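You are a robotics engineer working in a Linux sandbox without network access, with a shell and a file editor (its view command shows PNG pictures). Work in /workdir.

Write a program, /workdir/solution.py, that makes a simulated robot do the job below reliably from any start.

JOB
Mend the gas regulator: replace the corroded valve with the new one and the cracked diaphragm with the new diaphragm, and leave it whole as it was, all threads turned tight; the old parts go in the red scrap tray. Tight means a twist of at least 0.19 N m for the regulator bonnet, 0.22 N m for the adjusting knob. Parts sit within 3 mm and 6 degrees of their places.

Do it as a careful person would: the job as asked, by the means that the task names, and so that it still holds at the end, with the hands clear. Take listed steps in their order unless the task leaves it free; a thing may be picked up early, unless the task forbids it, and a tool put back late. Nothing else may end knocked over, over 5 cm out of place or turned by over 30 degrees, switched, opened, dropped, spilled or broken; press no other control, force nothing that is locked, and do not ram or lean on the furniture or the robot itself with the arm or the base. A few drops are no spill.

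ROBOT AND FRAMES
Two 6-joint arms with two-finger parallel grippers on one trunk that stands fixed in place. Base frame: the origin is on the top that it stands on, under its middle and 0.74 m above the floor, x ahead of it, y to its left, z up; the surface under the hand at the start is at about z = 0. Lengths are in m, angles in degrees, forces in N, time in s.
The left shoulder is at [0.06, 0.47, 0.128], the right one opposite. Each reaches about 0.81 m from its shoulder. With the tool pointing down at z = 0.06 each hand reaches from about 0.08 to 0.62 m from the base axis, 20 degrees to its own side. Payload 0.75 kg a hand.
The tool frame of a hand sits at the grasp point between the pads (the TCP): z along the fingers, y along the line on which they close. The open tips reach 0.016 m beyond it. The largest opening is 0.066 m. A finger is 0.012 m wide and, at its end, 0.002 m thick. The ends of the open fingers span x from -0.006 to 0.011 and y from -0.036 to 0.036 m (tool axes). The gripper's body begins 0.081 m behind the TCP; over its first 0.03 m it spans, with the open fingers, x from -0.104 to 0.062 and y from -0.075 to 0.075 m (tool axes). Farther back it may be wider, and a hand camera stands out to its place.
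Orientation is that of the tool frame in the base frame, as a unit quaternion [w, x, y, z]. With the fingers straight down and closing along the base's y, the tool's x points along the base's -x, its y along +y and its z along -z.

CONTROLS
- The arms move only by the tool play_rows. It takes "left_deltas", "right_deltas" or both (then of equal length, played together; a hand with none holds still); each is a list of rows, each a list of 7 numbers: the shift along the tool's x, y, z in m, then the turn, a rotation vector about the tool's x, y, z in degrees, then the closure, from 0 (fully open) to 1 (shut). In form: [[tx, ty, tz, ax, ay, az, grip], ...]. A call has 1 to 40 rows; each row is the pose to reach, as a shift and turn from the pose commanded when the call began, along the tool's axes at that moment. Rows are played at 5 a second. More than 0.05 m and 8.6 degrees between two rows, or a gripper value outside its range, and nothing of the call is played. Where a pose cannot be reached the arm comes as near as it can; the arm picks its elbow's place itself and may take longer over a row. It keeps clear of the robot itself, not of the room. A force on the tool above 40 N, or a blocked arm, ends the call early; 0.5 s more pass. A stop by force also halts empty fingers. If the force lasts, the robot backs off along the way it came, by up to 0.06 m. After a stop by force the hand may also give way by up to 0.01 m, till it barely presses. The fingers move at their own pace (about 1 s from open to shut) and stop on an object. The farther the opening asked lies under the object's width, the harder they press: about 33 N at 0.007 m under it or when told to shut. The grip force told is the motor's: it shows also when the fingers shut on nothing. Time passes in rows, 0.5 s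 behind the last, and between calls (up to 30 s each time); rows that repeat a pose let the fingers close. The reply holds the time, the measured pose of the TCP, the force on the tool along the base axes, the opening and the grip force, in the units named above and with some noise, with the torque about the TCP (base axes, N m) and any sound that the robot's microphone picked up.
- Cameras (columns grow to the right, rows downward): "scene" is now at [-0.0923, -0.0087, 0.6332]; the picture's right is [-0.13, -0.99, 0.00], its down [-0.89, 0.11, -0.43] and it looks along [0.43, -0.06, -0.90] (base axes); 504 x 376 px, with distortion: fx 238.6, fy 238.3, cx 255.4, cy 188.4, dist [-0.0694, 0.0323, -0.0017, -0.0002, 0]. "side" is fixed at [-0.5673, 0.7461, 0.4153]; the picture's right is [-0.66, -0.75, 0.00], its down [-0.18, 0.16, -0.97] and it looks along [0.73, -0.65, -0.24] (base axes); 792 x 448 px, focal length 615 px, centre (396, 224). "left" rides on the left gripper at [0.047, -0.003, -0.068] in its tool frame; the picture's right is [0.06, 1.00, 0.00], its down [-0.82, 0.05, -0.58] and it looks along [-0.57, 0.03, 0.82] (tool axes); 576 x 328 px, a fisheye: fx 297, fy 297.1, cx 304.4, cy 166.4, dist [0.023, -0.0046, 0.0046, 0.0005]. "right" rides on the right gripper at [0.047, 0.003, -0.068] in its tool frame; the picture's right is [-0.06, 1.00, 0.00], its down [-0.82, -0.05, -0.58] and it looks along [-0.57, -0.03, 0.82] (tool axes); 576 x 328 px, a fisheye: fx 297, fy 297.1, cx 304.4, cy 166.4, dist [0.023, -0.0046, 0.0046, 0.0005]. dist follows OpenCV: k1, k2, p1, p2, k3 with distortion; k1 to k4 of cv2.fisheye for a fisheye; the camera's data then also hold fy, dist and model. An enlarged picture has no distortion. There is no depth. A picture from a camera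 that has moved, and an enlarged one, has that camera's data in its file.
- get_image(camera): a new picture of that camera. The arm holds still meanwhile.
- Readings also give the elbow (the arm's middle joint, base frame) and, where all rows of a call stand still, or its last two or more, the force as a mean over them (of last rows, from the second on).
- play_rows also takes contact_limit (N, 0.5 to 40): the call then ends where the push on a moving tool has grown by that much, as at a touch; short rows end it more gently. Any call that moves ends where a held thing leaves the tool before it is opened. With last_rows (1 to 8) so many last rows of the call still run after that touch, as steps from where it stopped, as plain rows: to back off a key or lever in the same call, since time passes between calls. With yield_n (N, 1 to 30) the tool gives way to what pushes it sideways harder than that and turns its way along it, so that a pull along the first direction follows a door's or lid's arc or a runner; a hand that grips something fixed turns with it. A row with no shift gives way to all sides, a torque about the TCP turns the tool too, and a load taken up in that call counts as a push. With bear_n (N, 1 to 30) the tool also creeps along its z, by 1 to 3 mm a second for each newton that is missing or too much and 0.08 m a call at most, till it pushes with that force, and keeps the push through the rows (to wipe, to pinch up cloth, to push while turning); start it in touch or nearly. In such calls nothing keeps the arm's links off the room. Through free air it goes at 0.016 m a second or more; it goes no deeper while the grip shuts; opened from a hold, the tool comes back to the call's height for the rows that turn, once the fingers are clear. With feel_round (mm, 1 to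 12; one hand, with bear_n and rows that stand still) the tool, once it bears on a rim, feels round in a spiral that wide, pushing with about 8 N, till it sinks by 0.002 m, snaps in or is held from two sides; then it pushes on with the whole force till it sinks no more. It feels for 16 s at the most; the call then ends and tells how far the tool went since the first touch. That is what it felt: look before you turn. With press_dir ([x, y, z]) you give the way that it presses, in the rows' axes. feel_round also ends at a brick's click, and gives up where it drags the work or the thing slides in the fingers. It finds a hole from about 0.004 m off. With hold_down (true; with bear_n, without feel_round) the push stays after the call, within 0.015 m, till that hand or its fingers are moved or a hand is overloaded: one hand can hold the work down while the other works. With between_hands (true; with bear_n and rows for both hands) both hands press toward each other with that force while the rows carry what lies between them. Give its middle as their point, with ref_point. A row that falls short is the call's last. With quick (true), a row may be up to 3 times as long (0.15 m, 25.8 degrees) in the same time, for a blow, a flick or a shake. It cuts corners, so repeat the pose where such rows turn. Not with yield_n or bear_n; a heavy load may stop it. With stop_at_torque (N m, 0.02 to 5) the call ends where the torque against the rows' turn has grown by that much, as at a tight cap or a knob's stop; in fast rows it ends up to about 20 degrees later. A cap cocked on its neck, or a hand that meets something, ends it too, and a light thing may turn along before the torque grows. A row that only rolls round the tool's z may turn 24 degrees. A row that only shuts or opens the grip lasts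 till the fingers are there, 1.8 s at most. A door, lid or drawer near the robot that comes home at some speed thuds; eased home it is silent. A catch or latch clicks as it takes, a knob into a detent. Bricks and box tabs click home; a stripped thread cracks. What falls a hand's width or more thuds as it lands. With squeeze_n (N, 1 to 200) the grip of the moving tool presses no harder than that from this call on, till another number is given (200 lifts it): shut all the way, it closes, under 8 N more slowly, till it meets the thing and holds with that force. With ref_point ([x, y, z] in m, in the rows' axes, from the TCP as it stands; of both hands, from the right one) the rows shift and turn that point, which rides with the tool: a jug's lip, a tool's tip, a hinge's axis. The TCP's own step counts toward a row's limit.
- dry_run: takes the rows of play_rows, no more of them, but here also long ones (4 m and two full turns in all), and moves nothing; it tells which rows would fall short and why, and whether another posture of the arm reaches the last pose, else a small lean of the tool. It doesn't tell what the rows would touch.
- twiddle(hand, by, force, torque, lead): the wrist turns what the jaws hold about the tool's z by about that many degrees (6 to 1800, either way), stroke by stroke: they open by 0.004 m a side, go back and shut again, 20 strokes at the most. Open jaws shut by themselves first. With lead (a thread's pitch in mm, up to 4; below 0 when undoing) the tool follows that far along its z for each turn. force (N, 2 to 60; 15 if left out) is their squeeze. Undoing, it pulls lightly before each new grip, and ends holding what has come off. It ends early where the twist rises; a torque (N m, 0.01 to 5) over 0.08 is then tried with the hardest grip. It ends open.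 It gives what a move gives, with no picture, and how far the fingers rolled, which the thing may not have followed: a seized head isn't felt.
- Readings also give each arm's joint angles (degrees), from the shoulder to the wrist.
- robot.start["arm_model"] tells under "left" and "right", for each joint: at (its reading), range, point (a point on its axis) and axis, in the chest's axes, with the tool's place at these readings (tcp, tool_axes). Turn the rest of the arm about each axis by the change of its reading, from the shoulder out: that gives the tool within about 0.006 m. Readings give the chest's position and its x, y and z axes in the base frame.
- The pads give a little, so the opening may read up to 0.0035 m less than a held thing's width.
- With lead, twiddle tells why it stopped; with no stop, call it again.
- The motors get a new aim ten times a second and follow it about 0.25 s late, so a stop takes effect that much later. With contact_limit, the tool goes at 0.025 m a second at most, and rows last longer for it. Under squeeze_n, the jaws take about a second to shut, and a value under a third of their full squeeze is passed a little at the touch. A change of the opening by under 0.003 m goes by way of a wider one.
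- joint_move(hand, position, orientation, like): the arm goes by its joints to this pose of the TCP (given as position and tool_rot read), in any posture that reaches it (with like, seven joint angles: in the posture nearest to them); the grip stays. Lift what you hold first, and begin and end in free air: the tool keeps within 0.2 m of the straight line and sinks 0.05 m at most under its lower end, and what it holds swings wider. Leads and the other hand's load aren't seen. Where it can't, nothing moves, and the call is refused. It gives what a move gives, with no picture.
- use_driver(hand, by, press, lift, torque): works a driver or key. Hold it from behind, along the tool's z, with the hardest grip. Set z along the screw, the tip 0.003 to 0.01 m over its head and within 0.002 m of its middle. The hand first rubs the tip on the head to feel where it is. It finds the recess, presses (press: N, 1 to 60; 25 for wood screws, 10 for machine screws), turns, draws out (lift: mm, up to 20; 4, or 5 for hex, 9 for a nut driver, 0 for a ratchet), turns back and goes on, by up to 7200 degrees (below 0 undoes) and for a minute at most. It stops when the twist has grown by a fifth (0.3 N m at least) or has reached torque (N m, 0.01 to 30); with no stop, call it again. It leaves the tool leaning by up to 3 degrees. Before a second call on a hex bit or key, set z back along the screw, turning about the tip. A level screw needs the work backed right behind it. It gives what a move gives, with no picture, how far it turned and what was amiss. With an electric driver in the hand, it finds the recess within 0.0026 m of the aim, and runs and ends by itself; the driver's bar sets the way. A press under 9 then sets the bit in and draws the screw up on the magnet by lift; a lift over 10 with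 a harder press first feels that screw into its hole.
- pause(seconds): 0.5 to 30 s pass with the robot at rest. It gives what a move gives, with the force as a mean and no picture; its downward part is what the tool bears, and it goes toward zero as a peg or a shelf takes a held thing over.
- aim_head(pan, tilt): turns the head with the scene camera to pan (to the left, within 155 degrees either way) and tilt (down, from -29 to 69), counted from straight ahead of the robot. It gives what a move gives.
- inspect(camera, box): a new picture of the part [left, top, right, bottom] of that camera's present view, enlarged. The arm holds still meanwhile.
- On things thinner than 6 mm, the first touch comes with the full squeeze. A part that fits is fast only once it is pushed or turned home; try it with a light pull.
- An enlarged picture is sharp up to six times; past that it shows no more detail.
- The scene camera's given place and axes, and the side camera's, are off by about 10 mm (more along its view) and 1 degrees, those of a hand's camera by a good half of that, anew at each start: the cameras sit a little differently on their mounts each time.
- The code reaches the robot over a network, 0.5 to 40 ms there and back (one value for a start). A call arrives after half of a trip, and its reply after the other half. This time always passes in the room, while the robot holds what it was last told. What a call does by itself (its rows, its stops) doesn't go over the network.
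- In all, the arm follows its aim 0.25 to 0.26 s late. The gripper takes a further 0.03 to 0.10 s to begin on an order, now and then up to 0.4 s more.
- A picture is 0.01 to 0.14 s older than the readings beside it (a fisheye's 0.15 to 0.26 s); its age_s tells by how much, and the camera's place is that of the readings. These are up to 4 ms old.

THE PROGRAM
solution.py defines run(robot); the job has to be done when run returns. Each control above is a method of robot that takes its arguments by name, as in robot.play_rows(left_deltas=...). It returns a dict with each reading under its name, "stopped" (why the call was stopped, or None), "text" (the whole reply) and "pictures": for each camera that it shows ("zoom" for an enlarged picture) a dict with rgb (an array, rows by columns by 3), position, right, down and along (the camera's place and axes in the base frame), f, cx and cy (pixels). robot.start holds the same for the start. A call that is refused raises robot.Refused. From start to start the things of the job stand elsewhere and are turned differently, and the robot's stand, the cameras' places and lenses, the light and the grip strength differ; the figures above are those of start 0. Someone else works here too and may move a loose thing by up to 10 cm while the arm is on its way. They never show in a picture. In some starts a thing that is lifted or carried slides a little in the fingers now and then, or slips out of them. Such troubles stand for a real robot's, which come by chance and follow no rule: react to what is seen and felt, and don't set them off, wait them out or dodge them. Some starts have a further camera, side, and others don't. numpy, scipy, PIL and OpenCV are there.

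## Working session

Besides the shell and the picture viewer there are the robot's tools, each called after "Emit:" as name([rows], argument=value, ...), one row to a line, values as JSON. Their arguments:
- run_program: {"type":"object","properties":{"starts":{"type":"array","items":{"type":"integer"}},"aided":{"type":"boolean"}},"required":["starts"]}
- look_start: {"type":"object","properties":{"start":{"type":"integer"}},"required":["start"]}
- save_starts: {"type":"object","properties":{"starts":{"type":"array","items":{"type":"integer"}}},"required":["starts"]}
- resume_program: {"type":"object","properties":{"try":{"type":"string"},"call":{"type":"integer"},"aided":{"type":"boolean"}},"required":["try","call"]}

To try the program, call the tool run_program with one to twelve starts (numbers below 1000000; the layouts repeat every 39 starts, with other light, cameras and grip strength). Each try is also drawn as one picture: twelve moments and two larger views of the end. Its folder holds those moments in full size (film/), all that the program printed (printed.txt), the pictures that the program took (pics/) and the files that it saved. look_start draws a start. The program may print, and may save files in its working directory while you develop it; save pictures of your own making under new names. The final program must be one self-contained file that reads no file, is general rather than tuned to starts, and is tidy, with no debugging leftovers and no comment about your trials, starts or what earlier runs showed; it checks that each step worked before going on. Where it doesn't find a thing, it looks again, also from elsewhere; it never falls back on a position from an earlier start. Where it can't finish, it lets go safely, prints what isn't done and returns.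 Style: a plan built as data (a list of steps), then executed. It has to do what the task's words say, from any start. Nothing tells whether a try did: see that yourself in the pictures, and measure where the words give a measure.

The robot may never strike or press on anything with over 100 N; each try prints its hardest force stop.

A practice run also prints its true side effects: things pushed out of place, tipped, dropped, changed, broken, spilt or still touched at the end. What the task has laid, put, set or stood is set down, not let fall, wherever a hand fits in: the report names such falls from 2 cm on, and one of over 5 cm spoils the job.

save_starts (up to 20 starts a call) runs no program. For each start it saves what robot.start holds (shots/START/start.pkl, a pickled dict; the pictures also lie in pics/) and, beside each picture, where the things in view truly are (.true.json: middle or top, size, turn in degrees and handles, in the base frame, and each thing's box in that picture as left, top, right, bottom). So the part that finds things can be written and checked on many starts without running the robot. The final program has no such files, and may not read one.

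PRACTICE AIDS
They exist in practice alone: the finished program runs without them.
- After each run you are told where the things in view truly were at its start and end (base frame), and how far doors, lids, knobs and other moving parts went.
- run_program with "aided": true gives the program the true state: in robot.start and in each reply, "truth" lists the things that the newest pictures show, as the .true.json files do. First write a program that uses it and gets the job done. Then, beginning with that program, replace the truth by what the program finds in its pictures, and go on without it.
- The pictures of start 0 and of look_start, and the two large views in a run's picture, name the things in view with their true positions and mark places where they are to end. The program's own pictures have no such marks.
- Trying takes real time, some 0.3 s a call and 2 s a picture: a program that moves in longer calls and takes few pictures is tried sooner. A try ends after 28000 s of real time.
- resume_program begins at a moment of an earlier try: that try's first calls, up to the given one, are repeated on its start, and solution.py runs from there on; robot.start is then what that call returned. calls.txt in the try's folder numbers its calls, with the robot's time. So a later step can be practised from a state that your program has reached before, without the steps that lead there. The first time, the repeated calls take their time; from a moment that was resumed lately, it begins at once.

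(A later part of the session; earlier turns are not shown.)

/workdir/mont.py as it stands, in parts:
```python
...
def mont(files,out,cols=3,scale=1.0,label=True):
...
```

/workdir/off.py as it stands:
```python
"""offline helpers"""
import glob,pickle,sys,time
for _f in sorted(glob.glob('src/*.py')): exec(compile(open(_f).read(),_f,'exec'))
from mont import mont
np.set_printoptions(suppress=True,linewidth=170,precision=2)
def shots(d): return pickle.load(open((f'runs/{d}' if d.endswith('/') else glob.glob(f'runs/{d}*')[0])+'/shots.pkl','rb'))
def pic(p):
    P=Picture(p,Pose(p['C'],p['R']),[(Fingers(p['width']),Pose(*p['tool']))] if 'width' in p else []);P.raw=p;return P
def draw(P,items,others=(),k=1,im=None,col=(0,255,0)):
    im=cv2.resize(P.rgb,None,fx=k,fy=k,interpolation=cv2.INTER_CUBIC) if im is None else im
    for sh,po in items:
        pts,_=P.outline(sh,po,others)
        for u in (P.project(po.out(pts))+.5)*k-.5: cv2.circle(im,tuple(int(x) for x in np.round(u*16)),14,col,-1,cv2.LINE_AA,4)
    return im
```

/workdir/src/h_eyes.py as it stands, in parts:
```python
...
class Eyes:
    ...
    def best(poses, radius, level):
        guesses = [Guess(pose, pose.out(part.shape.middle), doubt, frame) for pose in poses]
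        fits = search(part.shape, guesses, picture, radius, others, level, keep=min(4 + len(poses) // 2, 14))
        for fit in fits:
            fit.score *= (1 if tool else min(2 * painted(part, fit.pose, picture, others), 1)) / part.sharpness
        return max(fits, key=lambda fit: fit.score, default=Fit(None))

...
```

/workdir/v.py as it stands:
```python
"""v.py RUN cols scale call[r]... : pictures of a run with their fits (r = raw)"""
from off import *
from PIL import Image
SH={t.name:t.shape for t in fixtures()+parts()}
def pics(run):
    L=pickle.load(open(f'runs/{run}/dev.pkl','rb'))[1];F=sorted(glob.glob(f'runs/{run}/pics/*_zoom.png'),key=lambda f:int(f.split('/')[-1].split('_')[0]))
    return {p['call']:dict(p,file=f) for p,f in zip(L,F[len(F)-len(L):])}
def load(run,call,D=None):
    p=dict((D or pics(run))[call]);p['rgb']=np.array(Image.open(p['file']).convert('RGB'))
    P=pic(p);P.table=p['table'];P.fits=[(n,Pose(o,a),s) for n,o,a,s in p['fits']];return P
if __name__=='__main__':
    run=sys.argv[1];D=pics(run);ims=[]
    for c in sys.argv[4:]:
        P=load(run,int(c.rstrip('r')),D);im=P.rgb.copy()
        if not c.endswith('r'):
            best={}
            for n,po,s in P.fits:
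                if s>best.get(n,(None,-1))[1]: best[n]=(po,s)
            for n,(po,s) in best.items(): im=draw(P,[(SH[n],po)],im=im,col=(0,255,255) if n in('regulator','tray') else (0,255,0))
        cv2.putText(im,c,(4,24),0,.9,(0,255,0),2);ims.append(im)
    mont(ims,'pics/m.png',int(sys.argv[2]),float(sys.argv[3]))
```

```bash
cd /workdir && ./lg 023_start0 92 108 170; echo; ./lg 023_start0 178 215 170 | grep -v nudge; python3 - <<'E'
import pickle
for s in (0,13):
    L=pickle.load(open(f'/workdir/runs/023_start{s}/dev.pkl','rb'))[1]
    print(s,[(p['call'],p['hand'][0]) for p in L if 170<p['call']<260])
E
```

```text
[92]       r nudge at [239.3 -24.7 178.5] err [0.2 0.4 1. ] tilt 0.6 F [0.7 0.8 1.2] w 55.1
[93]       r nudge at [238.9 -25.3 169.9] err [-0.3 -0.3 -0.7] tilt 0.9 F [0.2 0.  1.9] w 55.1
[94]       r nudge at [238.8 -25.2 162.6] err [-0.4 -0.1  0.7] tilt 0.8 F [1.1 0.8 1.5] w 55.1
[95]       r nudge at [239.5 -25.1 152. ] err [ 0.3  0.  -2.6] tilt 0.7 F [1.4 1.5 1.4] w 55.1
[96]       r nudge at [239.2 -24.  147.6] err [0.1 1.1 3.6] tilt 0.3 F [0.7 0.8 1.7] w 55.1
[97]       r nudge at [238.9 -26.1 144.4] err [-0.3 -1.1 -3.2] tilt 1.2 F [ 0.7 -1.2  0.6] w 55.1
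[98]       r nudge at [238.5 -24.4 144. ] err [-0.6  0.6 -0.3] tilt 0.8 F [0.7 2.6 0.7] w 55.1
[99]       r nudge at [239.3 -26.  135.8] err [ 0.1 -0.9 -0.2] tilt 0.9 F [-0.3 -1.   1.2] w 55.1
[100]       r nudge at [238.5 -24.7 127.1] err [-0.7  0.4 -0.7] tilt 0.3 F [0.6 1.8 0.8] w 55.1
[101]       r nudge at [239.1 -24.8 124.7] err [-0.   0.3 -0. ] tilt 0.1 F [1.2 2.  0.8] w 55.1
[101]     creep True miss [-0.   0.3 -0. ]
[102]      open 0 -> 44.2 at [238.9 -25.5 124.4] Tz -0.04
[102]   MISHAP the way leaves the reach of the right arm
[103]      open 56 -> 56.2 at [239.  -26.7 124.5] Tz 0.03
[104]       r n5 at [239.2 -26.7 144.6] err [ 0.3 -0.  -4.9] q5 172 F [ 1.3  2.  -2.2] Tz 0.02 w 56.2
[105]       r n2 at [240.2 -24.6 190.8] err [ 1.1  0.4 -0.2] q5 172 F [-1.8 -0.5 -1.9] Tz 0.01 w 56.2
[106]    fit regulator 0.66 [239.5 -25.2   0.2] yaw -93.0
[106]    see bonnet n1 0.54 [239.4 -25.4  58.5] tilt 0.4@91  TRUE [0.242, -0.025, 0.093] t0
[107]       r nudge at [240.5 -25.6 181.7] err [ 1.  -0.4 -1. ] tilt 0.2 F [3.1 6.2 1.1] w 56.2
[108]       r nudge at [239.2 -25.6 182. ] err [-0.3 -0.3  0.3] tilt 0.2 F [2.1 6.6 1.5] w 56.2

[180]   INJECT lift button row 0 of 3
[180]   REPLY the held thing left the tool (injected) 
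[180]   MISHAP the right arm stopped: the held thing left the tool (injected)
[181]      open 0 -> 0.0 at [237.1 -26.8 145.8] Tz 0.01
[182]      open 30 -> 29.9 at [237.2 -26.7 145.9] Tz 0.02
[184]       r n33 at [ 328.2 -420.2  246.4] err [-1.8 -0.2 -3.6] q5 7 F [3.  1.2 2.1] Tz 0.04 w 29.9
[186]    fit regulator 0.58 [239.1 -25.5  -0.1] yaw -93.1
[187]    fit tray 0.47 [ 328.6 -279.7    0.2] yaw -82.4
[188]    fit board 0.79 [248.6 268.6  -1.3] yaw -91.8
[189]    fit leaflet 0.74 [435.8  35.5   0.1] yaw -91.6
[196]       l n12 at [286.  172.6  82.3] err [ 0.4  1.5 -0.1] q5 -10 F [1.  0.5 1.4] Tz -0.04 w 66.0
[197]    see button n34 0.17 [297.1 133.8   3.5] tilt 13.0@-39 
[199]       l n5 at [390.3 245.9  90.5] err [2.8 0.1 1.4] q5 2 F [-3.6  1.7 -0.8] Tz -0.03 w 66.0
[200]    see button n34 0.43 [426.6 215.8  21.2] tilt 58.1@-2 
[200] STEP 6 lay the spring aside  real 785s cpu 55s
[200]   grasp spring right [240.8 -22.3 109.9] yaw 63 lean 0 rise 28 cpu 0.2
[201]       l n9 at [328.2 416.5 247.3] err [-1.8 -3.5 -2.7] q5 -1 F [ 3.6 -1.1  1. ] Tz 0.03 w 66.0
[202]      open 44 -> 43.9 at [ 327.  -420.9  245.9] Tz -0.05
[203]       r n19 at [240.4 -20.9 142. ] err [-0.3  1.4  4. ] q5 12 F [-0.8 -5.1 -1.4] Tz 0.08 w 43.9
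[204]    fit regulator 0.68 [239.3 -25.8   0. ] yaw -93.2
[204]    see spring n1 0.06 [237.7 -34.2  68.4] tilt 1.5@-73  TRUE [0.242, -0.025, 0.088] t0
[204]    see spring n33 0.13 [245.3 -32.4  73.3] tilt 13.1@177  TRUE [0.242, -0.025, 0.088] t0
[204]   MISHAP the spring is not where it was
[205]      open 44 -> 43.9 at [240.5 -20.6 142.1] Tz -0.03
[207]       r n19 at [ 331.2 -420.4  246.9] err [ 1.2 -0.4 -3.1] q5 7 F [2.4 0.2 1.9] Tz -0.03 w 43.9
[209]    fit regulator 0.58 [239.1 -25.5  -0.1] yaw -93.1
[210]    fit tray 0.47 [ 328.5 -279.4    0.2] yaw -82.6
[211]    fit board 0.79 [248.6 268.6  -1.3] yaw -91.8
[212]    fit leaflet 0.74 [435.8  35.5   0.1] yaw -91.6
0 [(172, 'r'), (183, 'r'), (185, 's'), (186, 's'), (187, 's'), (188, 's'), (189, 's'), (190, 's'), (191, 's'), (192, 's'), (193, 's'), (194, 's'), (195, 's'), (197, 'l'), (198, 'l'), (200, 'l'), (204, 'r'), (206, 'r'), (208, 's'), (209, 's'), (210, 's'), (211, 's'), (212, 's'), (213, 's'), (214, 's'), (215, 's'), (216, 's'), (217, 's'), (218, 's'), (220, 'l'), (224, 'r'), (225, 'r'), (227, 's'), (228, 's'), (229, 's'), (230, 's'), (231, 's'), (232, 's'), (233, 's'), (234, 's'), (235, 's'), (236, 's'), (237, 's'), (239, 'l'), (242, 'r'), (245, 'l'), (248, 'r'), (250, 'r'), (252, 'r'), (254, 'r'), (256, 'r'), (258, 'r')]
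13 [(174, 'r'), (176, 's'), (177, 's'), (178, 's'), (179, 's'), (180, 's'), (181, 's'), (182, 's'), (183, 's'), (184, 's'), (185, 's'), (186, 's'), (189, 'r'), (191, 'r'), (192, 'r'), (194, 's'), (195, 's'), (196, 's'), (197, 's'), (198, 's'), (199, 's'), (200, 's'), (201, 's'), (202, 's'), (203, 's'), (204, 's'), (206, 'r'), (208, 'r'), (211, 'l'), (214, 'r'), (217, 'l'), (220, 'r'), (222, 'r'), (224, 'r'), (226, 'r'), (228, 'r'), (230, 'r'), (232, 'r'), (234, 'r'), (236, 'r'), (238, 'r'), (240, 'r'), (243, 'l'), (245, 'l'), (249, 'r'), (251, 'r'), (253, 's'), (254, 's'), (255, 's'), (256, 's'), (257, 's'), (258, 's'), (259, 's')]
```

```bash
cd /workdir && python3 v.py 023_start0 4 0.62 183r 200 204 220 224 242 245 196r 2>/dev/null || python3 v.py 023_start0 4 0.62 183r 200 204 220 224 242 245 193r; cp pics/m.png pics/m0.png; ./lg 023_start13 171 252 150 | grep "see\|STEP\|MISHAP"
```

```text
[171]   MISHAP the right arm stopped: the held thing left the tool (injected)
[189]    see button n34 0.23 [ 368.4 -146.5   57.8] tilt 22.1@-26  TRUE [0.335, -0.079, 0.108] t0
[191]    see button n34 0.24 [ 363.5 -140.3   58.7] tilt 20.4@-78 
[206]    see button n34 0.20 [ 374.1 -139.5   58.4] tilt 54.7@-40 
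[208]    see button n34 0.24 [ 380.9 -140.4   56.7] tilt 16.4@-94 
[211]    see button n34 0.08 [297.9  95.8  22.4] tilt 4.4@-31 
[214]    see button n34 0.15 [ 468.2 -291.2   27.4] tilt 53.6@-115 
[217]    see button n34 0.23 [388.6 -47.4  51.1] tilt 9.9@144 
[220]    see button n34 0.25 [393.7 -54.1  53.2] tilt 16.3@93  TRUE [0.335, -0.078, 0.108] t1
[243]    see button n34 0.34 [493.7  43.6  13.7] tilt 48.3@32 
[245]    see button n34 0.55 [514.   47.6   5.8] tilt 6.3@23 
[245] STEP 6 lay the spring aside  real 936s cpu 78s
[249]    see spring n1 0.06 [325.  -85.8  68.6] tilt 0.9@-52  TRUE [0.335, -0.079, 0.088] t0
[249]    see spring n33 0.15 [337.1 -93.2  73.9] tilt 14.5@138  TRUE [0.335, -0.079, 0.088] t0
[249]   MISHAP the spring is not where it was
```

View /workdir/pics/m0.png

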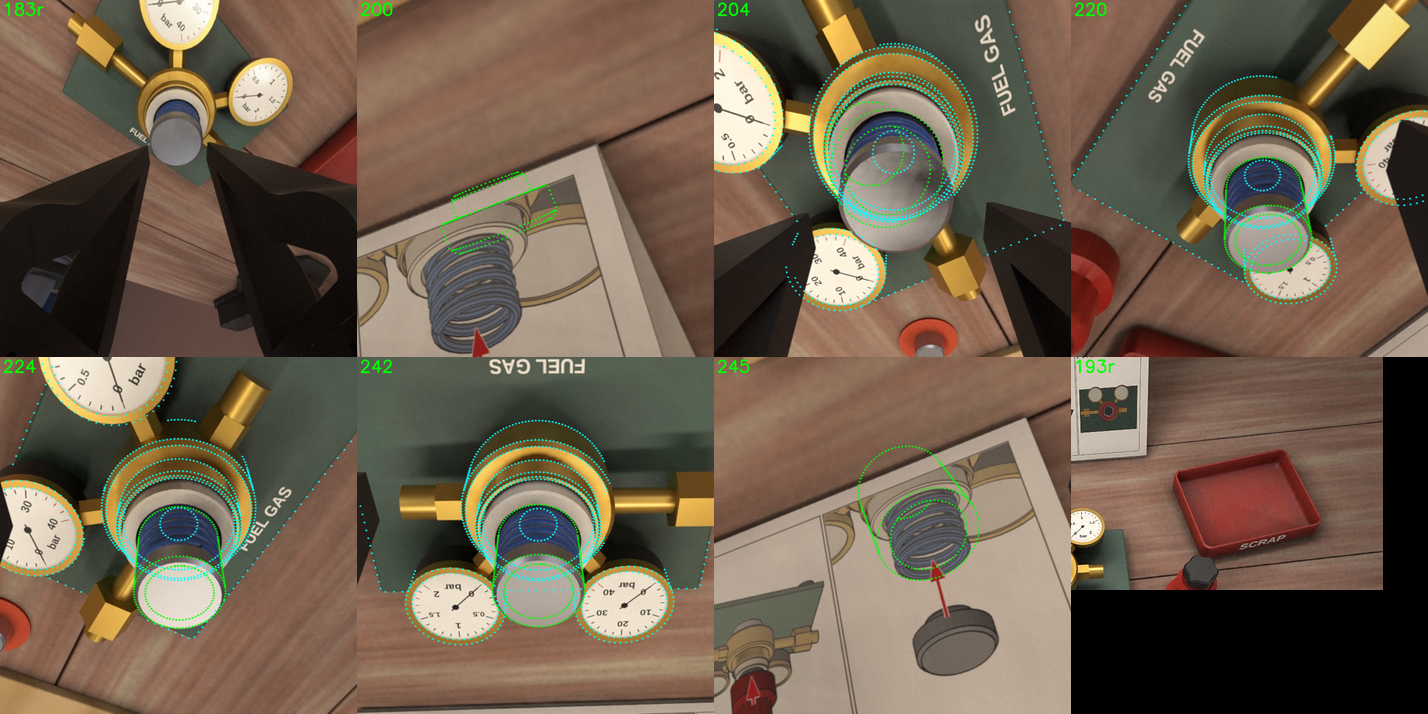

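```bash
cd /workdir && ./lg 023_start8 555 585 150 | grep -v "nudge\|fit " | head -30; ./lg 023_start12 509 516 150| grep "see"; ./lg 023_start14 432 452 150| grep "see";./lg 023_start16 358 367 150| grep "see"; ./lg 023_start17 324 361 150| grep "see"; python3 - <<'E'
from v import *
ims=[]
for run,calls in (('023_start8',range(555,585)),('023_start12',range(509,517)),('023_start14',range(432,453)),('023_start16',range(358,368)),('023_start17',range(324,362))):
    D=pics(run);cs=[c for c in calls if c in D and D[c]['hand']!='scene']
    print(run,cs)
    for c in ([cs[0],cs[-1]]):
        P=load(run,c,D);im=P.rgb.copy();best={}
        for n,po,s in P.fits:
            if s>best.get(n,(None,-1))[1]: best[n]=(po,s)
        for n,(po,s) in best.items():
            if n not in('regulator','tray'): im=draw(P,[(SH[n],po)],im=im,col=(0,255,0))
        cv2.putText(im,f'{run[9:]}:{c}',(4,24),0,.9,(0,255,0),2);ims.append(im)
mont(ims,'pics/m.png',5,.55)
E
```

```text
[566]     creep True miss [0.7 0.1 0.4]
[566]   MISHAP the button does not come free
[567]      open 42 -> 42.6 at [396.6 -43.6  22.3] Tz -0.02
[568]       r n5 at [395.7 -43.8  40.8] err [-0.9 -0.2 -6.5] q5 -138 F [-0.6  0.4 -2.6] Tz 0.01 w 42.6
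[568]   grasp button right [401.5 -45.3  20.4] yaw 143 lean 30 rise 72 cpu 1.3
[569]       r n10 at [402.4 -46.9  92.1] err [ 1.  -1.6 -0.1] q5 -103 F [ 6.4  4.2 -0.4] Tz 0.06 w 42.6
[570]    see button n1 0.54 [399.1 -43.2  -3.7] tilt 0.1@-87  TRUE [0.399, -0.04, 0.008] t180
[574]     creep False miss [ 0.9  0.1 46.2]
[574]   MISHAP something is in the way to the button
[575]      open 43 -> 42.6 at [404.7 -45.5  66.7] Tz -0.02
[576]       r n5 at [405.2 -45.5  88.9] err [ 0.4 -0.  -2.8] q5 -102 F [ 0.6  0.2 -2.6] Tz 0.03 w 42.6
[576]   grasp button right [402.7 -43.   20.8] yaw 3 lean 0 rise 72 cpu 1.1
[577]       r n22 at [404.5 -40.4  99.5] err [1.8 2.6 7. ] q5 49 F [6.9 7.2 0.4] Tz 0.02 w 42.6
[578]    see button n1 0.39 [399.2 -43.1  -3.8] tilt 2.4@-171  TRUE [0.399, -0.04, 0.008] t180
[578]    see button n34 0.45 [398.3 -43.   15.8] tilt 177.4@-19  TRUE [0.399, -0.04, 0.008] t180
[578]   grasp button right [402.9 -43.3  18.4] yaw -4 lean 3 rise 52 cpu 0.9
[579]       r n2 at [401.4 -45.7  75.1] err [-1.5 -2.4  4.5] q5 56 F [-0.7 -0.2  1.2] Tz 0.07 w 42.6
[580]    see button n1 0.40 [398.3 -43.5  15.9] tilt 178.7@-3  TRUE [0.399, -0.04, 0.008] t180
[580]    see button n34 0.40 [398.4 -43.5  15.9] tilt 178.7@-0  TRUE [0.399, -0.04, 0.008] t180
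[516]    see button n34 0.51 [131.2   0.3  14.1] tilt 179.5@56  TRUE [0.133, 0.001, 0.008] t180
[450]    see spring n33 0.36 [ 345.6 -145.9   31.9] tilt 90.1@138  TRUE [0.33, -0.132, 0.031] t91
[452]    see spring n33 0.46 [ 345.7 -144.9   30.3] tilt 89.1@138  TRUE [0.33, -0.132, 0.031] t91
[365]    see new valve n34 0.30 [251.7 -15.   10.9] tilt 95.5@-18  TRUE [0.263, -0.018, 0.007] t90
[367]    see new valve n34 0.54 [269.   -9.6   6.6] tilt 89.7@-107  TRUE [0.263, -0.018, 0.007] t90
[342]    see corroded valve n34 0.00 [427.6 -32.7  61.3] tilt 99.6@-68 
[357]    see corroded valve n34 0.00 [476.  -76.6  54.2] tilt 11.7@-52 
[359]    see corroded valve n34 0.34 [473.6 -96.1  55.8] tilt 87.3@-103 
[361]    see corroded valve n34 0.53 [488.1 -81.7  57.6] tilt 98.2@112 
023_start8 [570, 578, 580]
023_start12 [512, 516]
023_start14 [435, 450, 452]
023_start16 [361, 365, 367]
023_start17 [327, 342, 343, 357, 359, 361]
```

View /workdir/pics/m.png

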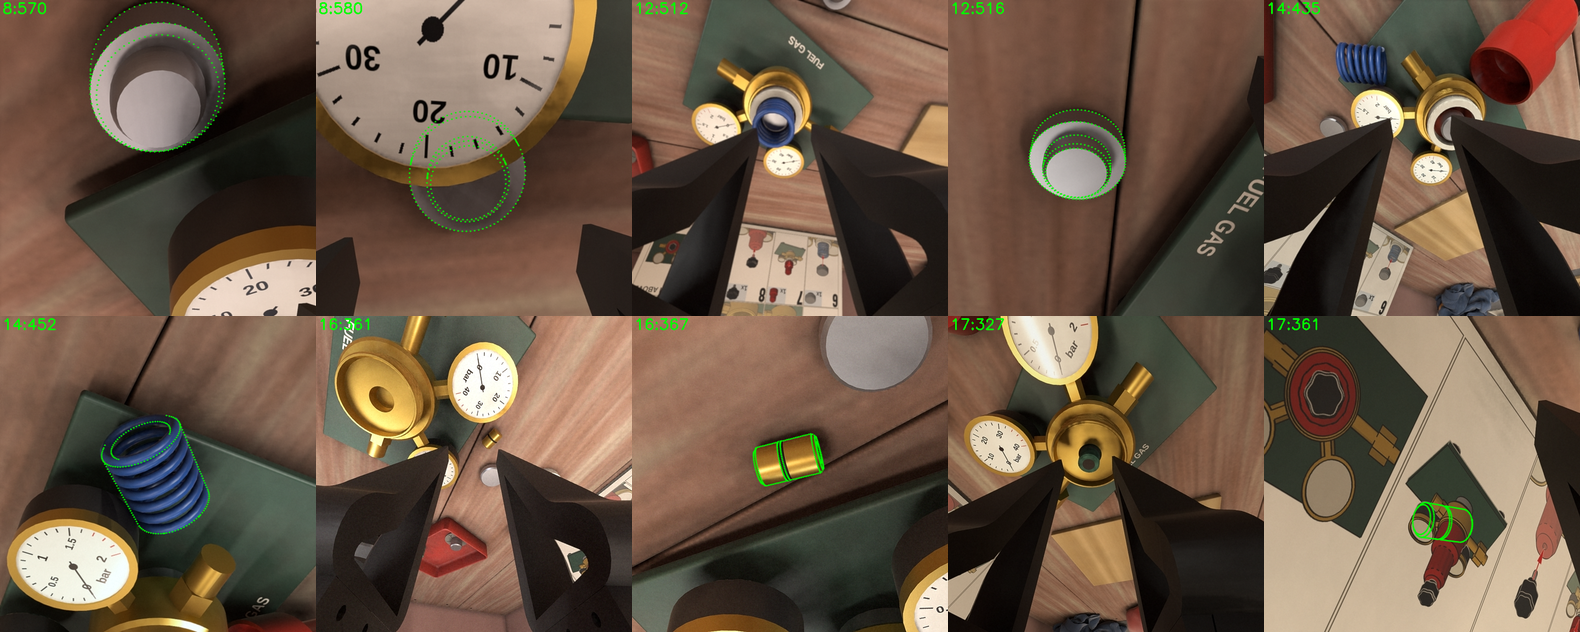

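```bash
cd /workdir && grep -n "STEP\|MISHAP\|INJECT" runs/023_start15/log.txt | cut -c1-120; grep "see bonnet" runs/023_start15/log.txt | cut -c1-150
```

```text
2:[0] STEP 0 find the cameras' places and the things  real 0s cpu 1s
33:[57] STEP 1 find the new valve  real 259s cpu 28s
40:[70] STEP 2 find the new diaphragm  real 304s cpu 33s
48:[85] STEP 3 unscrew the bonnet  real 342s cpu 37s
140:[163] STEP 4 lay the bonnet aside  real 698s cpu 42s
151:[172] STEP 5 lay the button aside  real 725s cpu 44s
167:[185]   INJECT lift button row 0 of 3
169:[185]   MISHAP the right arm stopped: the held thing left the tool (injected)
210:[226] STEP 6 lay the spring aside  real 846s cpu 53s
246:[255] STEP 7 lay the ring aside  real 918s cpu 58s
279:[281] STEP 8 scrap the cracked diaphragm  real 979s cpu 60s
317:[312] STEP 9 scrap the corroded valve  real 1055s cpu 70s
349:[337] STEP 10 fit the new valve  real 1122s cpu 78s
363:[349]   INJECT lift new valve row 0 of 3
365:[349]   MISHAP the right arm stopped: the held thing left the tool (injected)
412:[389] STEP 11 fit the new diaphragm  real 1245s cpu 85s
455:[424] STEP 12 put the ring back  real 1335s cpu 89s
507:[468] STEP 13 put the spring back  real 1420s cpu 92s
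549:[502]   MISHAP the spring does not go into its seat
580:[525]   MISHAP the spring does not go into its seat
587:[529]   MISHAP the right arm cannot reach [ 0.4  -0.03  0.14]
627:[558]   MISHAP the spring does not go into its seat
688:[609] STEP 14 put the button back  real 1774s cpu 121s
707:[625]   INJECT carry button row 9 of 20
709:[625]   MISHAP the right arm stopped: the held thing left the tool (injected)
940:[813]   MISHAP the button is not where it was
988:[853] STEP 15 put the bonnet back  real 2289s cpu 192s
1050:[905] STEP 16 tighten the bonnet  real 2388s cpu 196s
1383:[1225] STEP 17 tighten the knob  real 3161s cpu 205s
1436:[1274] STEP 18 see that the cracked diaphragm is in the tray  real 3272s cpu 207s
1440:[1277] STEP 19 see that the corroded valve is in the tray  real 3281s cpu 209s
1443:[1279] STEP 20 take the hands away  real 3289s cpu 211s
[89]    see bonnet n1 0.54 [400.8 -27.5  58.3] tilt 0.5@162  TRUE [0.404, -0.029, 0.093] t0
[163]    see bonnet n1 0.59 [398.8 -24.6 125.5] tilt 2.3@-87 inhand [16.9 -0.5 64.5] slant 19.0 TRUE [0.402, -0.027, 0.161] t2
[165]    see bonnet n1 0.62 [274.1 -79.4  28.5] tilt 0.2@60 inhand [16.9 -0.5 64.6] slant 18.9 TRUE [0.278, -0.08, 0.064] t0
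[172]    see bonnet n1 0.60 [273.4 -80.7  -0.8] tilt 0.3@-63  TRUE [0.277, -0.081, 0.035] t0
[856]    see bonnet n1 0.58 [273.4 -80.9  -0.6] tilt 0.3@-109  TRUE [0.277, -0.081, 0.035] t0
[879]    see bonnet n1 0.62 [273.1 -80.2  52.3] tilt 0.7@-106 inhand [18.6 -0.3 62.1] slant 19.2 TRUE [0.276, -0.081, 0.087] t0
[881]    see bonnet n1 0.58 [398.8 -28.9 127. ] tilt 0.5@-98 inhand [18.6 -0.2 62. ] slant 19.2 TRUE [0.402, -0.03, 0.162] t0
[893]    see bonnet n1 0.56 [399.4 -28.5  78.7] tilt 0.4@-11 inhand [18.7 -0.2 62.1] slant 19.3 TRUE [0.403, -0.029, 0.114] t1
[902]    see bonnet n1 0.55 [400.4 -28.   62.4] tilt 0.2@-102 inhand [18.3 -0.4 62.2] slant 18.8 TRUE [0.404, -0.029, 0.098] t0
[905]    see bonnet n1 0.60 [400.6 -27.7  62.7] tilt 0.4@-123  TRUE [0.404, -0.029, 0.098] t0
[908]    see bonnet n1 0.55 [400.3 -27.8  62.1] tilt 0.5@-77  TRUE [0.404, -0.029, 0.098] t0
[932]    see bonnet n1 0.54 [400.3 -28.   61.6] tilt 0.5@-74  TRUE [0.404, -0.029, 0.097] t0
[1225]    see bonnet n1 0.51 [400.2 -28.   58.8] tilt 0.4@-73  TRUE [0.404, -0.029, 0.094] t0
[1228]    see bonnet n1 0.56 [400.6 -27.7  57.6] tilt 0.4@-72  TRUE [0.404, -0.029, 0.094] t0
[1274]    see bonnet n1 0.58 [400.5 -27.9  58.7] tilt 0.4@-101  TRUE [0.404, -0.029, 0.094] t0
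```

View /workdir/runs/023_start15/film.png

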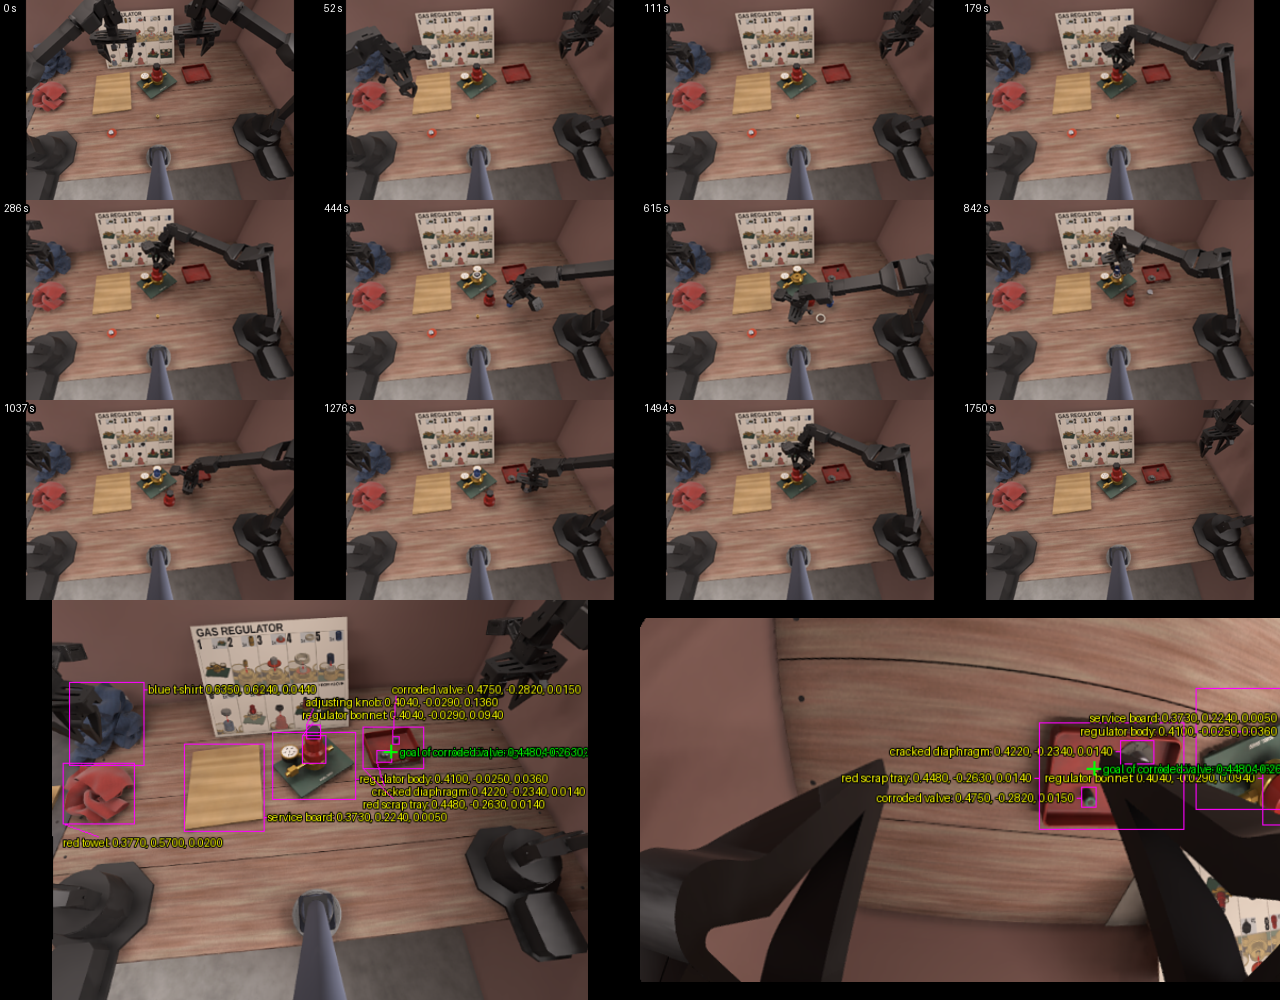

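```bash
cd /workdir && python3 - <<'E'
import pickle
L=pickle.load(open('runs/023_start15/dev.pkl','rb'))[1];last=None
for p in L:
    T={t['name']:t for t in p['truth'] or []}
    if 'adjusting knob' in T and 'regulator bonnet' in T:
        k,b=T['adjusting knob'],T['regulator bonnet']
        s=(k['centre'][2],b['centre'][2],k.get('yaw',k.get('turn')),b.get('yaw',b.get('turn')))
        if s!=last: print(p['call'],s)
        last=s
print(k)
E
./lg 023_start15 86 163 130 | grep -v "nudge\|creep" | head -70
```

```text
5 (0.133, 0.093, -57.0, -57.0)
163 (0.201, 0.161, 142.0, 142.0)
165 (0.104, 0.064, 148.0, 148.0)
172 (0.075, 0.035, 147.0, 147.0)
879 (0.127, 0.087, 147.0, 147.0)
881 (0.202, 0.162, 137.0, 137.0)
893 (0.154, 0.114, 137.0, 137.0)
902 (0.138, 0.098, 137.0, 137.0)
932 (0.137, 0.097, 7.0, 7.0)
1225 (0.136, 0.094, 23.0, 151.0)
1274 (0.136, 0.094, -3.0, 151.0)
{'name': 'adjusting knob', 'centre': [0.404, -0.029, 0.136], 'size': [0.036, 0.036, 0.032], 'yaw': -3.0, 'tilt': 0, 'foot_top_z': [0.12, 0.152]}
[86]       l n22 at [329.3 419.8 249.6] err [-0.7 -0.2 -0.4] q5 -1 F [-0.1 -1.  -2.5] Tz -0.04 w 66.0
[87]      open 55 -> 55.0 at [ 329.9 -423.5  250.1] Tz -0.03
[88]       r n18 at [391.1 -25.1 192.7] err [-3.9  1.6  2.7] q5 69 F [-1.4 -1.3 -0.3] Tz 0.07 w 55.0
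[89]    fit regulator 0.57 [400.7 -27.3  -0.4] yaw -56.2
[89]    see bonnet n1 0.54 [400.8 -27.5  58.3] tilt 0.5@162  TRUE [0.404, -0.029, 0.093] t0
[106]      open 0 -> 43.0 at [395.5 -27.1 123.1] Tz 0.04
[107]       r n18 at [402.2 -32.8 123.5] err [-0.8  0.9 -0.1] q5 -73 F [-3.8 -1.6 -3.6] Tz -0.15 w 43.0
[108]      open 55 -> 55.0 at [402.4 -33.7 123.5] Tz 0.04
[109]       r n18 at [395.1 -27.  130. ] err [-0.2 -0.7  5.8] q5 73 F [-3.4 -5.7 -1.1] Tz 0.04 w 55.0
[112]      open 0 -> 43.7 at [394.7 -26.9 125. ] Tz -0.10
[113]       r n18 at [402.9 -33.4 125.1] err [ 0.6 -0.3 -0.4] q5 -73 F [-6.  -4.5 -1.7] Tz -0.09 w 43.6
[114]      open 55 -> 55.6 at [403.4 -32.8 125.2] Tz 0.01
[115]       r n18 at [396.1 -26.2 124.7] err [ 0.7  0.1 -0. ] q5 73 F [-4.2 -5.8 -1.1] Tz 0.04 w 55.6
[116]      open 0 -> 44.3 at [396.4 -27.2 124.4] Tz -0.16
[117]       r n18 at [401.9 -31.9 125. ] err [-1.9  1.6  0.1] q5 -73 F [-6.3 -5.1 -0.3] Tz -0.09 w 44.3
[118]      open 55 -> 55.3 at [402.7 -31.2 125. ] Tz 0.00
[119]       r n18 at [394.9 -25.8 124.1] err [-0.4  0.5 -1.1] q5 73 F [-3.2 -6.4 -2.1] Tz 0.06 w 55.3
[121]      open 0 -> 43.4 at [394.8 -26.7 125.3] Tz -0.05
[122]       r n18 at [402.4 -33.3 125.5] err [-0.1 -0.4 -0.3] q5 -74 F [-5.4 -2.9 -2.3] Tz -0.10 w 43.4
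[123]      open 55 -> 55.4 at [402.2 -34.5 125.4] Tz 0.04
[124]       r n18 at [395.2 -27.4 126.2] err [-0.2 -1.   0.4] q5 73 F [-3.6 -7.1 -1.3] Tz 0.04 w 55.4
[126]      open 0 -> 43.0 at [395.1 -27.3 126.5] Tz -0.03
[127]       r n18 at [402.5 -32.8 127. ] err [-0.2  0.8  0. ] q5 -73 F [-6.1 -4.6 -2.1] Tz -0.10 w 43.0
[128]      open 55 -> 55.0 at [402.5 -32.8 127.1] Tz -0.03
[129]       r n18 at [395.8 -26.1 127.3] err [0.5 0.2 1. ] q5 73 F [-3.  -6.5 -1.3] Tz 0.03 w 55.0
[130]      open 0 -> 44.2 at [395.7 -27.1 127.1] Tz 0.06
[131]       r n18 at [402.1 -32.3 127.6] err [-1.3  1.  -0.1] q5 -73 F [-5.7 -3.5 -1.5] Tz -0.13 w 44.2
[132]      open 55 -> 55.1 at [402.9 -31.8 127.7] Tz 0.00
[133]       r n18 at [395.1 -26.6 127. ] err [-0.2 -0.3  0.1] q5 73 F [-2.8 -6.3 -1.6] Tz 0.06 w 55.1
[134]      open 0 -> 44.2 at [395.1 -27.  128.5] Tz 0.01
[135]       r n18 at [402.5 -33.  128.8] err [-0.2  0.2 -0.2] q5 -73 F [-7.2 -7.3 -0.3] Tz -0.06 w 44.2
[136]      open 55 -> 55.2 at [402.7 -33.8 129.4] Tz 0.03
[137]       r n18 at [395.9 -26.  126.7] err [ 0.6  0.3 -0.7] q5 73 F [-3.7 -6.7 -1.5] Tz 0.02 w 55.2
[138]      open 0 -> 43.1 at [396.6 -27.  126.7] Tz -0.01
[139]       r n18 at [401.7 -31.6 127.1] err [-2.3  1.7 -0. ] q5 -73 F [-6.7 -4.2 -0.3] Tz -0.08 w 43.0
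[140]      open 55 -> 55.0 at [402.3 -31.  126.3] Tz -0.02
[141]       r n18 at [394.3 -26.6 128.5] err [-1.  -0.3  0.6] q5 73 F [-2.6 -6.6 -1.4] Tz 0.06 w 55.0
[144]      open 0 -> 43.4 at [395.6 -27.  128.5] Tz -0.01
[145]       r n18 at [402.7 -33.1 128.8] err [-0.4  0.4 -0.2] q5 -73 F [-5.5 -3.6 -0.3] Tz -0.04 w 43.4
[146]      open 55 -> 55.4 at [402.4 -34.2 128.9] Tz -0.04
[147]       r n18 at [396.5 -26.9 127.4] err [ 1.2 -0.5 -0.7] q5 73 F [-3.3 -6.2 -2.1] Tz 0.04 w 55.4
[149]      open 0 -> 44.2 at [395.4 -26.3 128.7] Tz -0.01
[150]       r n18 at [401.9 -32.3 129. ] err [-1.1  0.2  0.2] q5 -73 F [-5.6 -3.8 -1.4] Tz -0.06 w 44.2
[163]    fit regulator 0.56 [400.5 -28.3  -0.2] yaw -56.9
[163]    see bonnet n1 0.59 [398.8 -24.6 125.5] tilt 2.3@-87 inhand [16.9 -0.5 64.5] slant 19.0 TRUE [0.402, -0.027, 0.161] t2
[163] STEP 4 lay the bonnet aside  real 698s cpu 42s
```

```bash
cd /workdir && ./lg 023_start15 905 1275 130 | grep -v "nudge\|creep" | awk '/open 0/{n=0} {n++; if(/open|see|STEP/||n<3||n%9==0) print}' | cut -c1-120 | head -120
```

```text
[905]    fit regulator 0.61 [400.6 -27.7  -0.4] yaw -56.7
[905]    see bonnet n1 0.60 [400.6 -27.7  62.7] tilt 0.4@-123  TRUE [0.404, -0.029, 0.098] t0
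[905] STEP 16 tighten the bonnet  real 2388s cpu 196s
[906]      open 55 -> 55.3 at [398.8 -28.9 177. ] Tz 0.01
[908]    see bonnet n1 0.55 [400.3 -27.8  62.1] tilt 0.5@-77  TRUE [0.404, -0.029, 0.098] t0
[922]      open 0 -> 43.2 at [403.2 -33.4 125.7] Tz 0.02
[923]       r n3 at [401.2 -34.2 125.5] err [-0.1 -0.2  1.9] q5 -55 F [3.9 4.8 2. ] Tz 0.11 w 43.1
[930]      open 55 -> 55.1 at [393.6 -27.1 120.6] Tz 0.04
[932]    see bonnet n1 0.54 [400.3 -28.   61.6] tilt 0.5@-74  TRUE [0.404, -0.029, 0.097] t0
[945]      open 0 -> 43.3 at [402.1 -32.3 125.4] Tz -0.04
[946]       r n3 at [400.8 -33.  125.2] err [ 0.6 -0.2  1.9] q5 -54 F [5.  4.2 1.6] Tz 0.13 w 43.1
[953]      open 55 -> 55.0 at [395.  -27.2 124.9] Tz 0.07
[957]      open 0 -> 44.2 at [403.3 -33.5 126.3] Tz 0.00
[958]       r n3 at [400.8 -33.3 126.4] err [-0.6  0.8  2.2] q5 -55 F [5.5 2.5 4.3] Tz 0.23 w 43.2
[965]       r n3 at [396.  -27.5 125.4] err [0.7 0.3 1.6] q5 70 F [-2.6 -5.1  1.2] Tz 0.22 w 43.0
[967]      open 55 -> 55.0 at [395.3 -26.8 125.3] Tz 0.04
[969]      open 0 -> 43.8 at [402.7 -32.8 126.2] Tz 0.09
[970]       r n3 at [400.7 -33.2 125.9] err [-0.   0.2  1.8] q5 -55 F [3.1 0.9 4.9] Tz 0.20 w 43.9
[977]      open 55 -> 55.1 at [395.  -26.  122.7] Tz 0.01
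[979]      open 0 -> 44.3 at [402.6 -32.6 124.1] Tz 0.03
[980]       r n3 at [401.  -33.3 124.1] err [ 0.3 -0.1  2.1] q5 -55 F [3.5 3.1 4.1] Tz 0.20 w 44.3
[987]       r n1 at [395.4 -27.4 123.5] err [ 0.6 -0.7  1.9] q5 70 F [-1.6 -6.5  0. ] Tz 0.16 w 44.3
[989]      open 55 -> 55.3 at [394.8 -26.2 123.1] Tz 0.01
[991]      open 0 -> 43.4 at [403.4 -33.6 124.2] Tz 0.08
[992]       r n3 at [401.3 -34.5 124.2] err [-0.2 -0.3  2.1] q5 -55 F [4.  2.7 4.6] Tz 0.23 w 43.4
[999]       r n1 at [396.8 -33.3 124.1] err [-0.9 -0.2  2.2] q5 -3 F [-1.1 -1.4  7.8] Tz 0.17 w 43.4
[1008]       r n1 at [394.1 -29.7 123.7] err [-1.4  0.3  1.9] q5 48 F [-5.7 -9.5  1.3] Tz 0.19 w 43.4
[1015]      open 55 -> 55.4 at [394.4 -26.2 123.5] Tz 0.06
[1019]      open 0 -> 43.0 at [403.2 -33.4 123.7] Tz -0.02
[1020]       r n1 at [403.1 -33.5 123.7] err [-0.1 -0.   2. ] q5 -75 F [5.5 3.9 5.2] Tz 0.20 w 43.0
[1027]       r n1 at [402.5 -33.8 123.5] err [-0.1 -0.1  1.9] q5 -70 F [4.3 3.4 5.5] Tz 0.26 w 43.0
[1036]       r n1 at [400.7 -34.1 123.3] err [-0.1 -0.1  1.7] q5 -50 F [3.7 2.4 3.8] Tz 0.26 w 43.0
[1045]       r n1 at [398.1 -33.4 123.1] err [-0.4  0.3  1.6] q5 -21 F [1.9 2.4 3.7] Tz 0.23 w 43.0
[1054]       r n1 at [395.6 -31.8 123.1] err [-0.9  0.3  1.7] q5 16 F [-3.3 -5.5  1.1] Tz 0.24 w 43.0
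[1063]       r n1 at [394.5 -29.4 123. ] err [-0.8  0.3  1.8] q5 50 F [-3.1 -5.2  1.8] Tz 0.26 w 43.0
[1072]       r n1 at [394.6 -26.9 122.8] err [-0.7  0.6  1.6] q5 72 F [-2.  -4.5  0.8] Tz 0.23 w 43.0
[1073]      open 55 -> 55.0 at [393.9 -26.  122.3] Tz -0.07
[1075]      open 0 -> 44.0 at [402.8 -32.8 123.4] Tz 0.03
[1076]       r n1 at [402.7 -32.7 123.4] err [-0.   0.1  2. ] q5 -75 F [2.7 2.5 3.4] Tz 0.24 w 44.0
[1083]       r n1 at [402.4 -33.9 123.6] err [ 0.2 -0.8  2.2] q5 -70 F [3.2 1.4 4.6] Tz 0.26 w 43.3
[1092]       r n1 at [401.4 -34.3 123.2] err [ 0.1 -1.   1.9] q5 -60 F [2.7 1.3 4.3] Tz 0.24 w 43.0
[1101]       r n1 at [400.6 -34.4 123.1] err [-0.  -1.   1.8] q5 -53 F [4.5 1.8 4.3] Tz 0.23 w 43.0
[1110]       r n1 at [399.1 -33.9 123. ] err [-0.  -0.6  1.8] q5 -35 F [2.7 0.9 4.7] Tz 0.27 w 43.0
[1119]       r n1 at [397.2 -33.2 122.9] err [-0.2 -0.5  1.7] q5 -9 F [1.9 2.1 5.3] Tz 0.21 w 43.0
[1128]       r n1 at [395.1 -31.1 122.7] err [-0.4 -0.4  1.7] q5 27 F [-2.9 -5.4 -0.5] Tz 0.25 w 43.0
[1137]       r n1 at [394.5 -29.  122.7] err [-0.4 -0.1  1.7] q5 50 F [-3.1 -6.5 -1. ] Tz 0.25 w 43.0
[1146]       r n1 at [394.1 -27.8 122.6] err [-0.6  0.1  1.7] q5 62 F [-3.7 -7.4  0.4] Tz 0.21 w 43.0
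[1151]      open 55 -> 55.0 at [393.4 -26.5 122.4] Tz -0.07
[1157]      open 0 -> 43.9 at [403.2 -33.6 123.1] Tz -0.11
[1158]       r n1 at [403.2 -33.6 123.1] err [0. 0. 2.] q5 -76 F [4.2 3.  2.4] Tz 0.21 w 43.9
[1165]       r n1 at [403.  -34.8 123.2] err [ 0.4 -1.   2.2] q5 -71 F [4.  1.9 3.1] Tz 0.25 w 43.3
[1174]       r n1 at [402.3 -35.3 123.1] err [ 0.2 -1.3  2.1] q5 -64 F [3.9 1.6 3. ] Tz 0.30 w 43.1
[1183]       r n1 at [400.1 -35.2 122.9] err [-0.4 -0.9  1.9] q5 -48 F [2.1 1.2 3. ] Tz 0.32 w 43.0
[1192]       r n1 at [399.4 -35.1 123. ] err [-0.5 -0.9  2. ] q5 -40 F [3.5 2.4 3.4] Tz 0.24 w 43.0
[1201]       r n1 at [397.9 -34.7 122.9] err [-0.9 -0.7  2. ] q5 -26 F [1.7 0.3 2.5] Tz 0.27 w 43.0
[1210]       r n1 at [396.4 -33.7 122.7] err [-1.1 -0.4  1.8] q5 -6 F [-1.1 -2.   5.7] Tz 0.33 w 43.0
[1219]       r n1 at [395.8 -33.1 122.7] err [-1.1 -0.2  1.9] q5 3 F [-0.5 -2.3  0.7] Tz 0.44 w 43.0
[1223]      open 55 -> 55.0 at [395.1 -34.3 123.6] Tz 0.08
[1225]    see bonnet n1 0.51 [400.2 -28.   58.8] tilt 0.4@-73  TRUE [0.404, -0.029, 0.094] t0
[1225] STEP 17 tighten the knob  real 3161s cpu 205s
[1226]      open 48 -> 48.0 at [394.6 -34.7 186.8] Tz 0.01
[1228]    see bonnet n1 0.56 [400.6 -27.7  57.6] tilt 0.4@-72  TRUE [0.404, -0.029, 0.094] t0
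[1236]      open 0 -> 34.0 at [403.1 -32.7 151.9] Tz 0.00
[1237]       r n1 at [403.  -32.8 151.6] err [-0.1 -0.1  1.7] q5 -74 F [8.3 7.3 3. ] Tz 0.27 w 34.0
[1244]       r n1 at [402.7 -32.9 151.5] err [0.1 0.  1.7] q5 -69 F [3.5 1.3 3.1] Tz 0.28 w 34.0
[1253]       r n1 at [401.9 -33.4 151.6] err [-0.1 -0.2  1.8] q5 -62 F [4.1 3.3 5.4] Tz 0.39 w 34.0
[1262]       r n1 at [401.1 -33.4 151.4] err [-0.1 -0.1  1.6] q5 -55 F [2.2 2.3 5. ] Tz 0.29 w 34.1
[1271]       r n1 at [400.4 -33.5 151.5] err [-0.2 -0.2  1.7] q5 -48 F [4.7 3.5 5.1] Tz 0.42 w 34.1
[1272]      open 48 -> 48.1 at [400.3 -33.8 149.8] Tz -0.03
[1274]    see bonnet n1 0.58 [400.5 -27.9  58.7] tilt 0.4@-101  TRUE [0.404, -0.029, 0.094] t0
[1274] STEP 18 see that the cracked diaphragm is in the tray  real 3272s cpu 207s
[1275]      open 66 -> 66.0 at [400.4 -33.8 193.3] Tz -0.05
```

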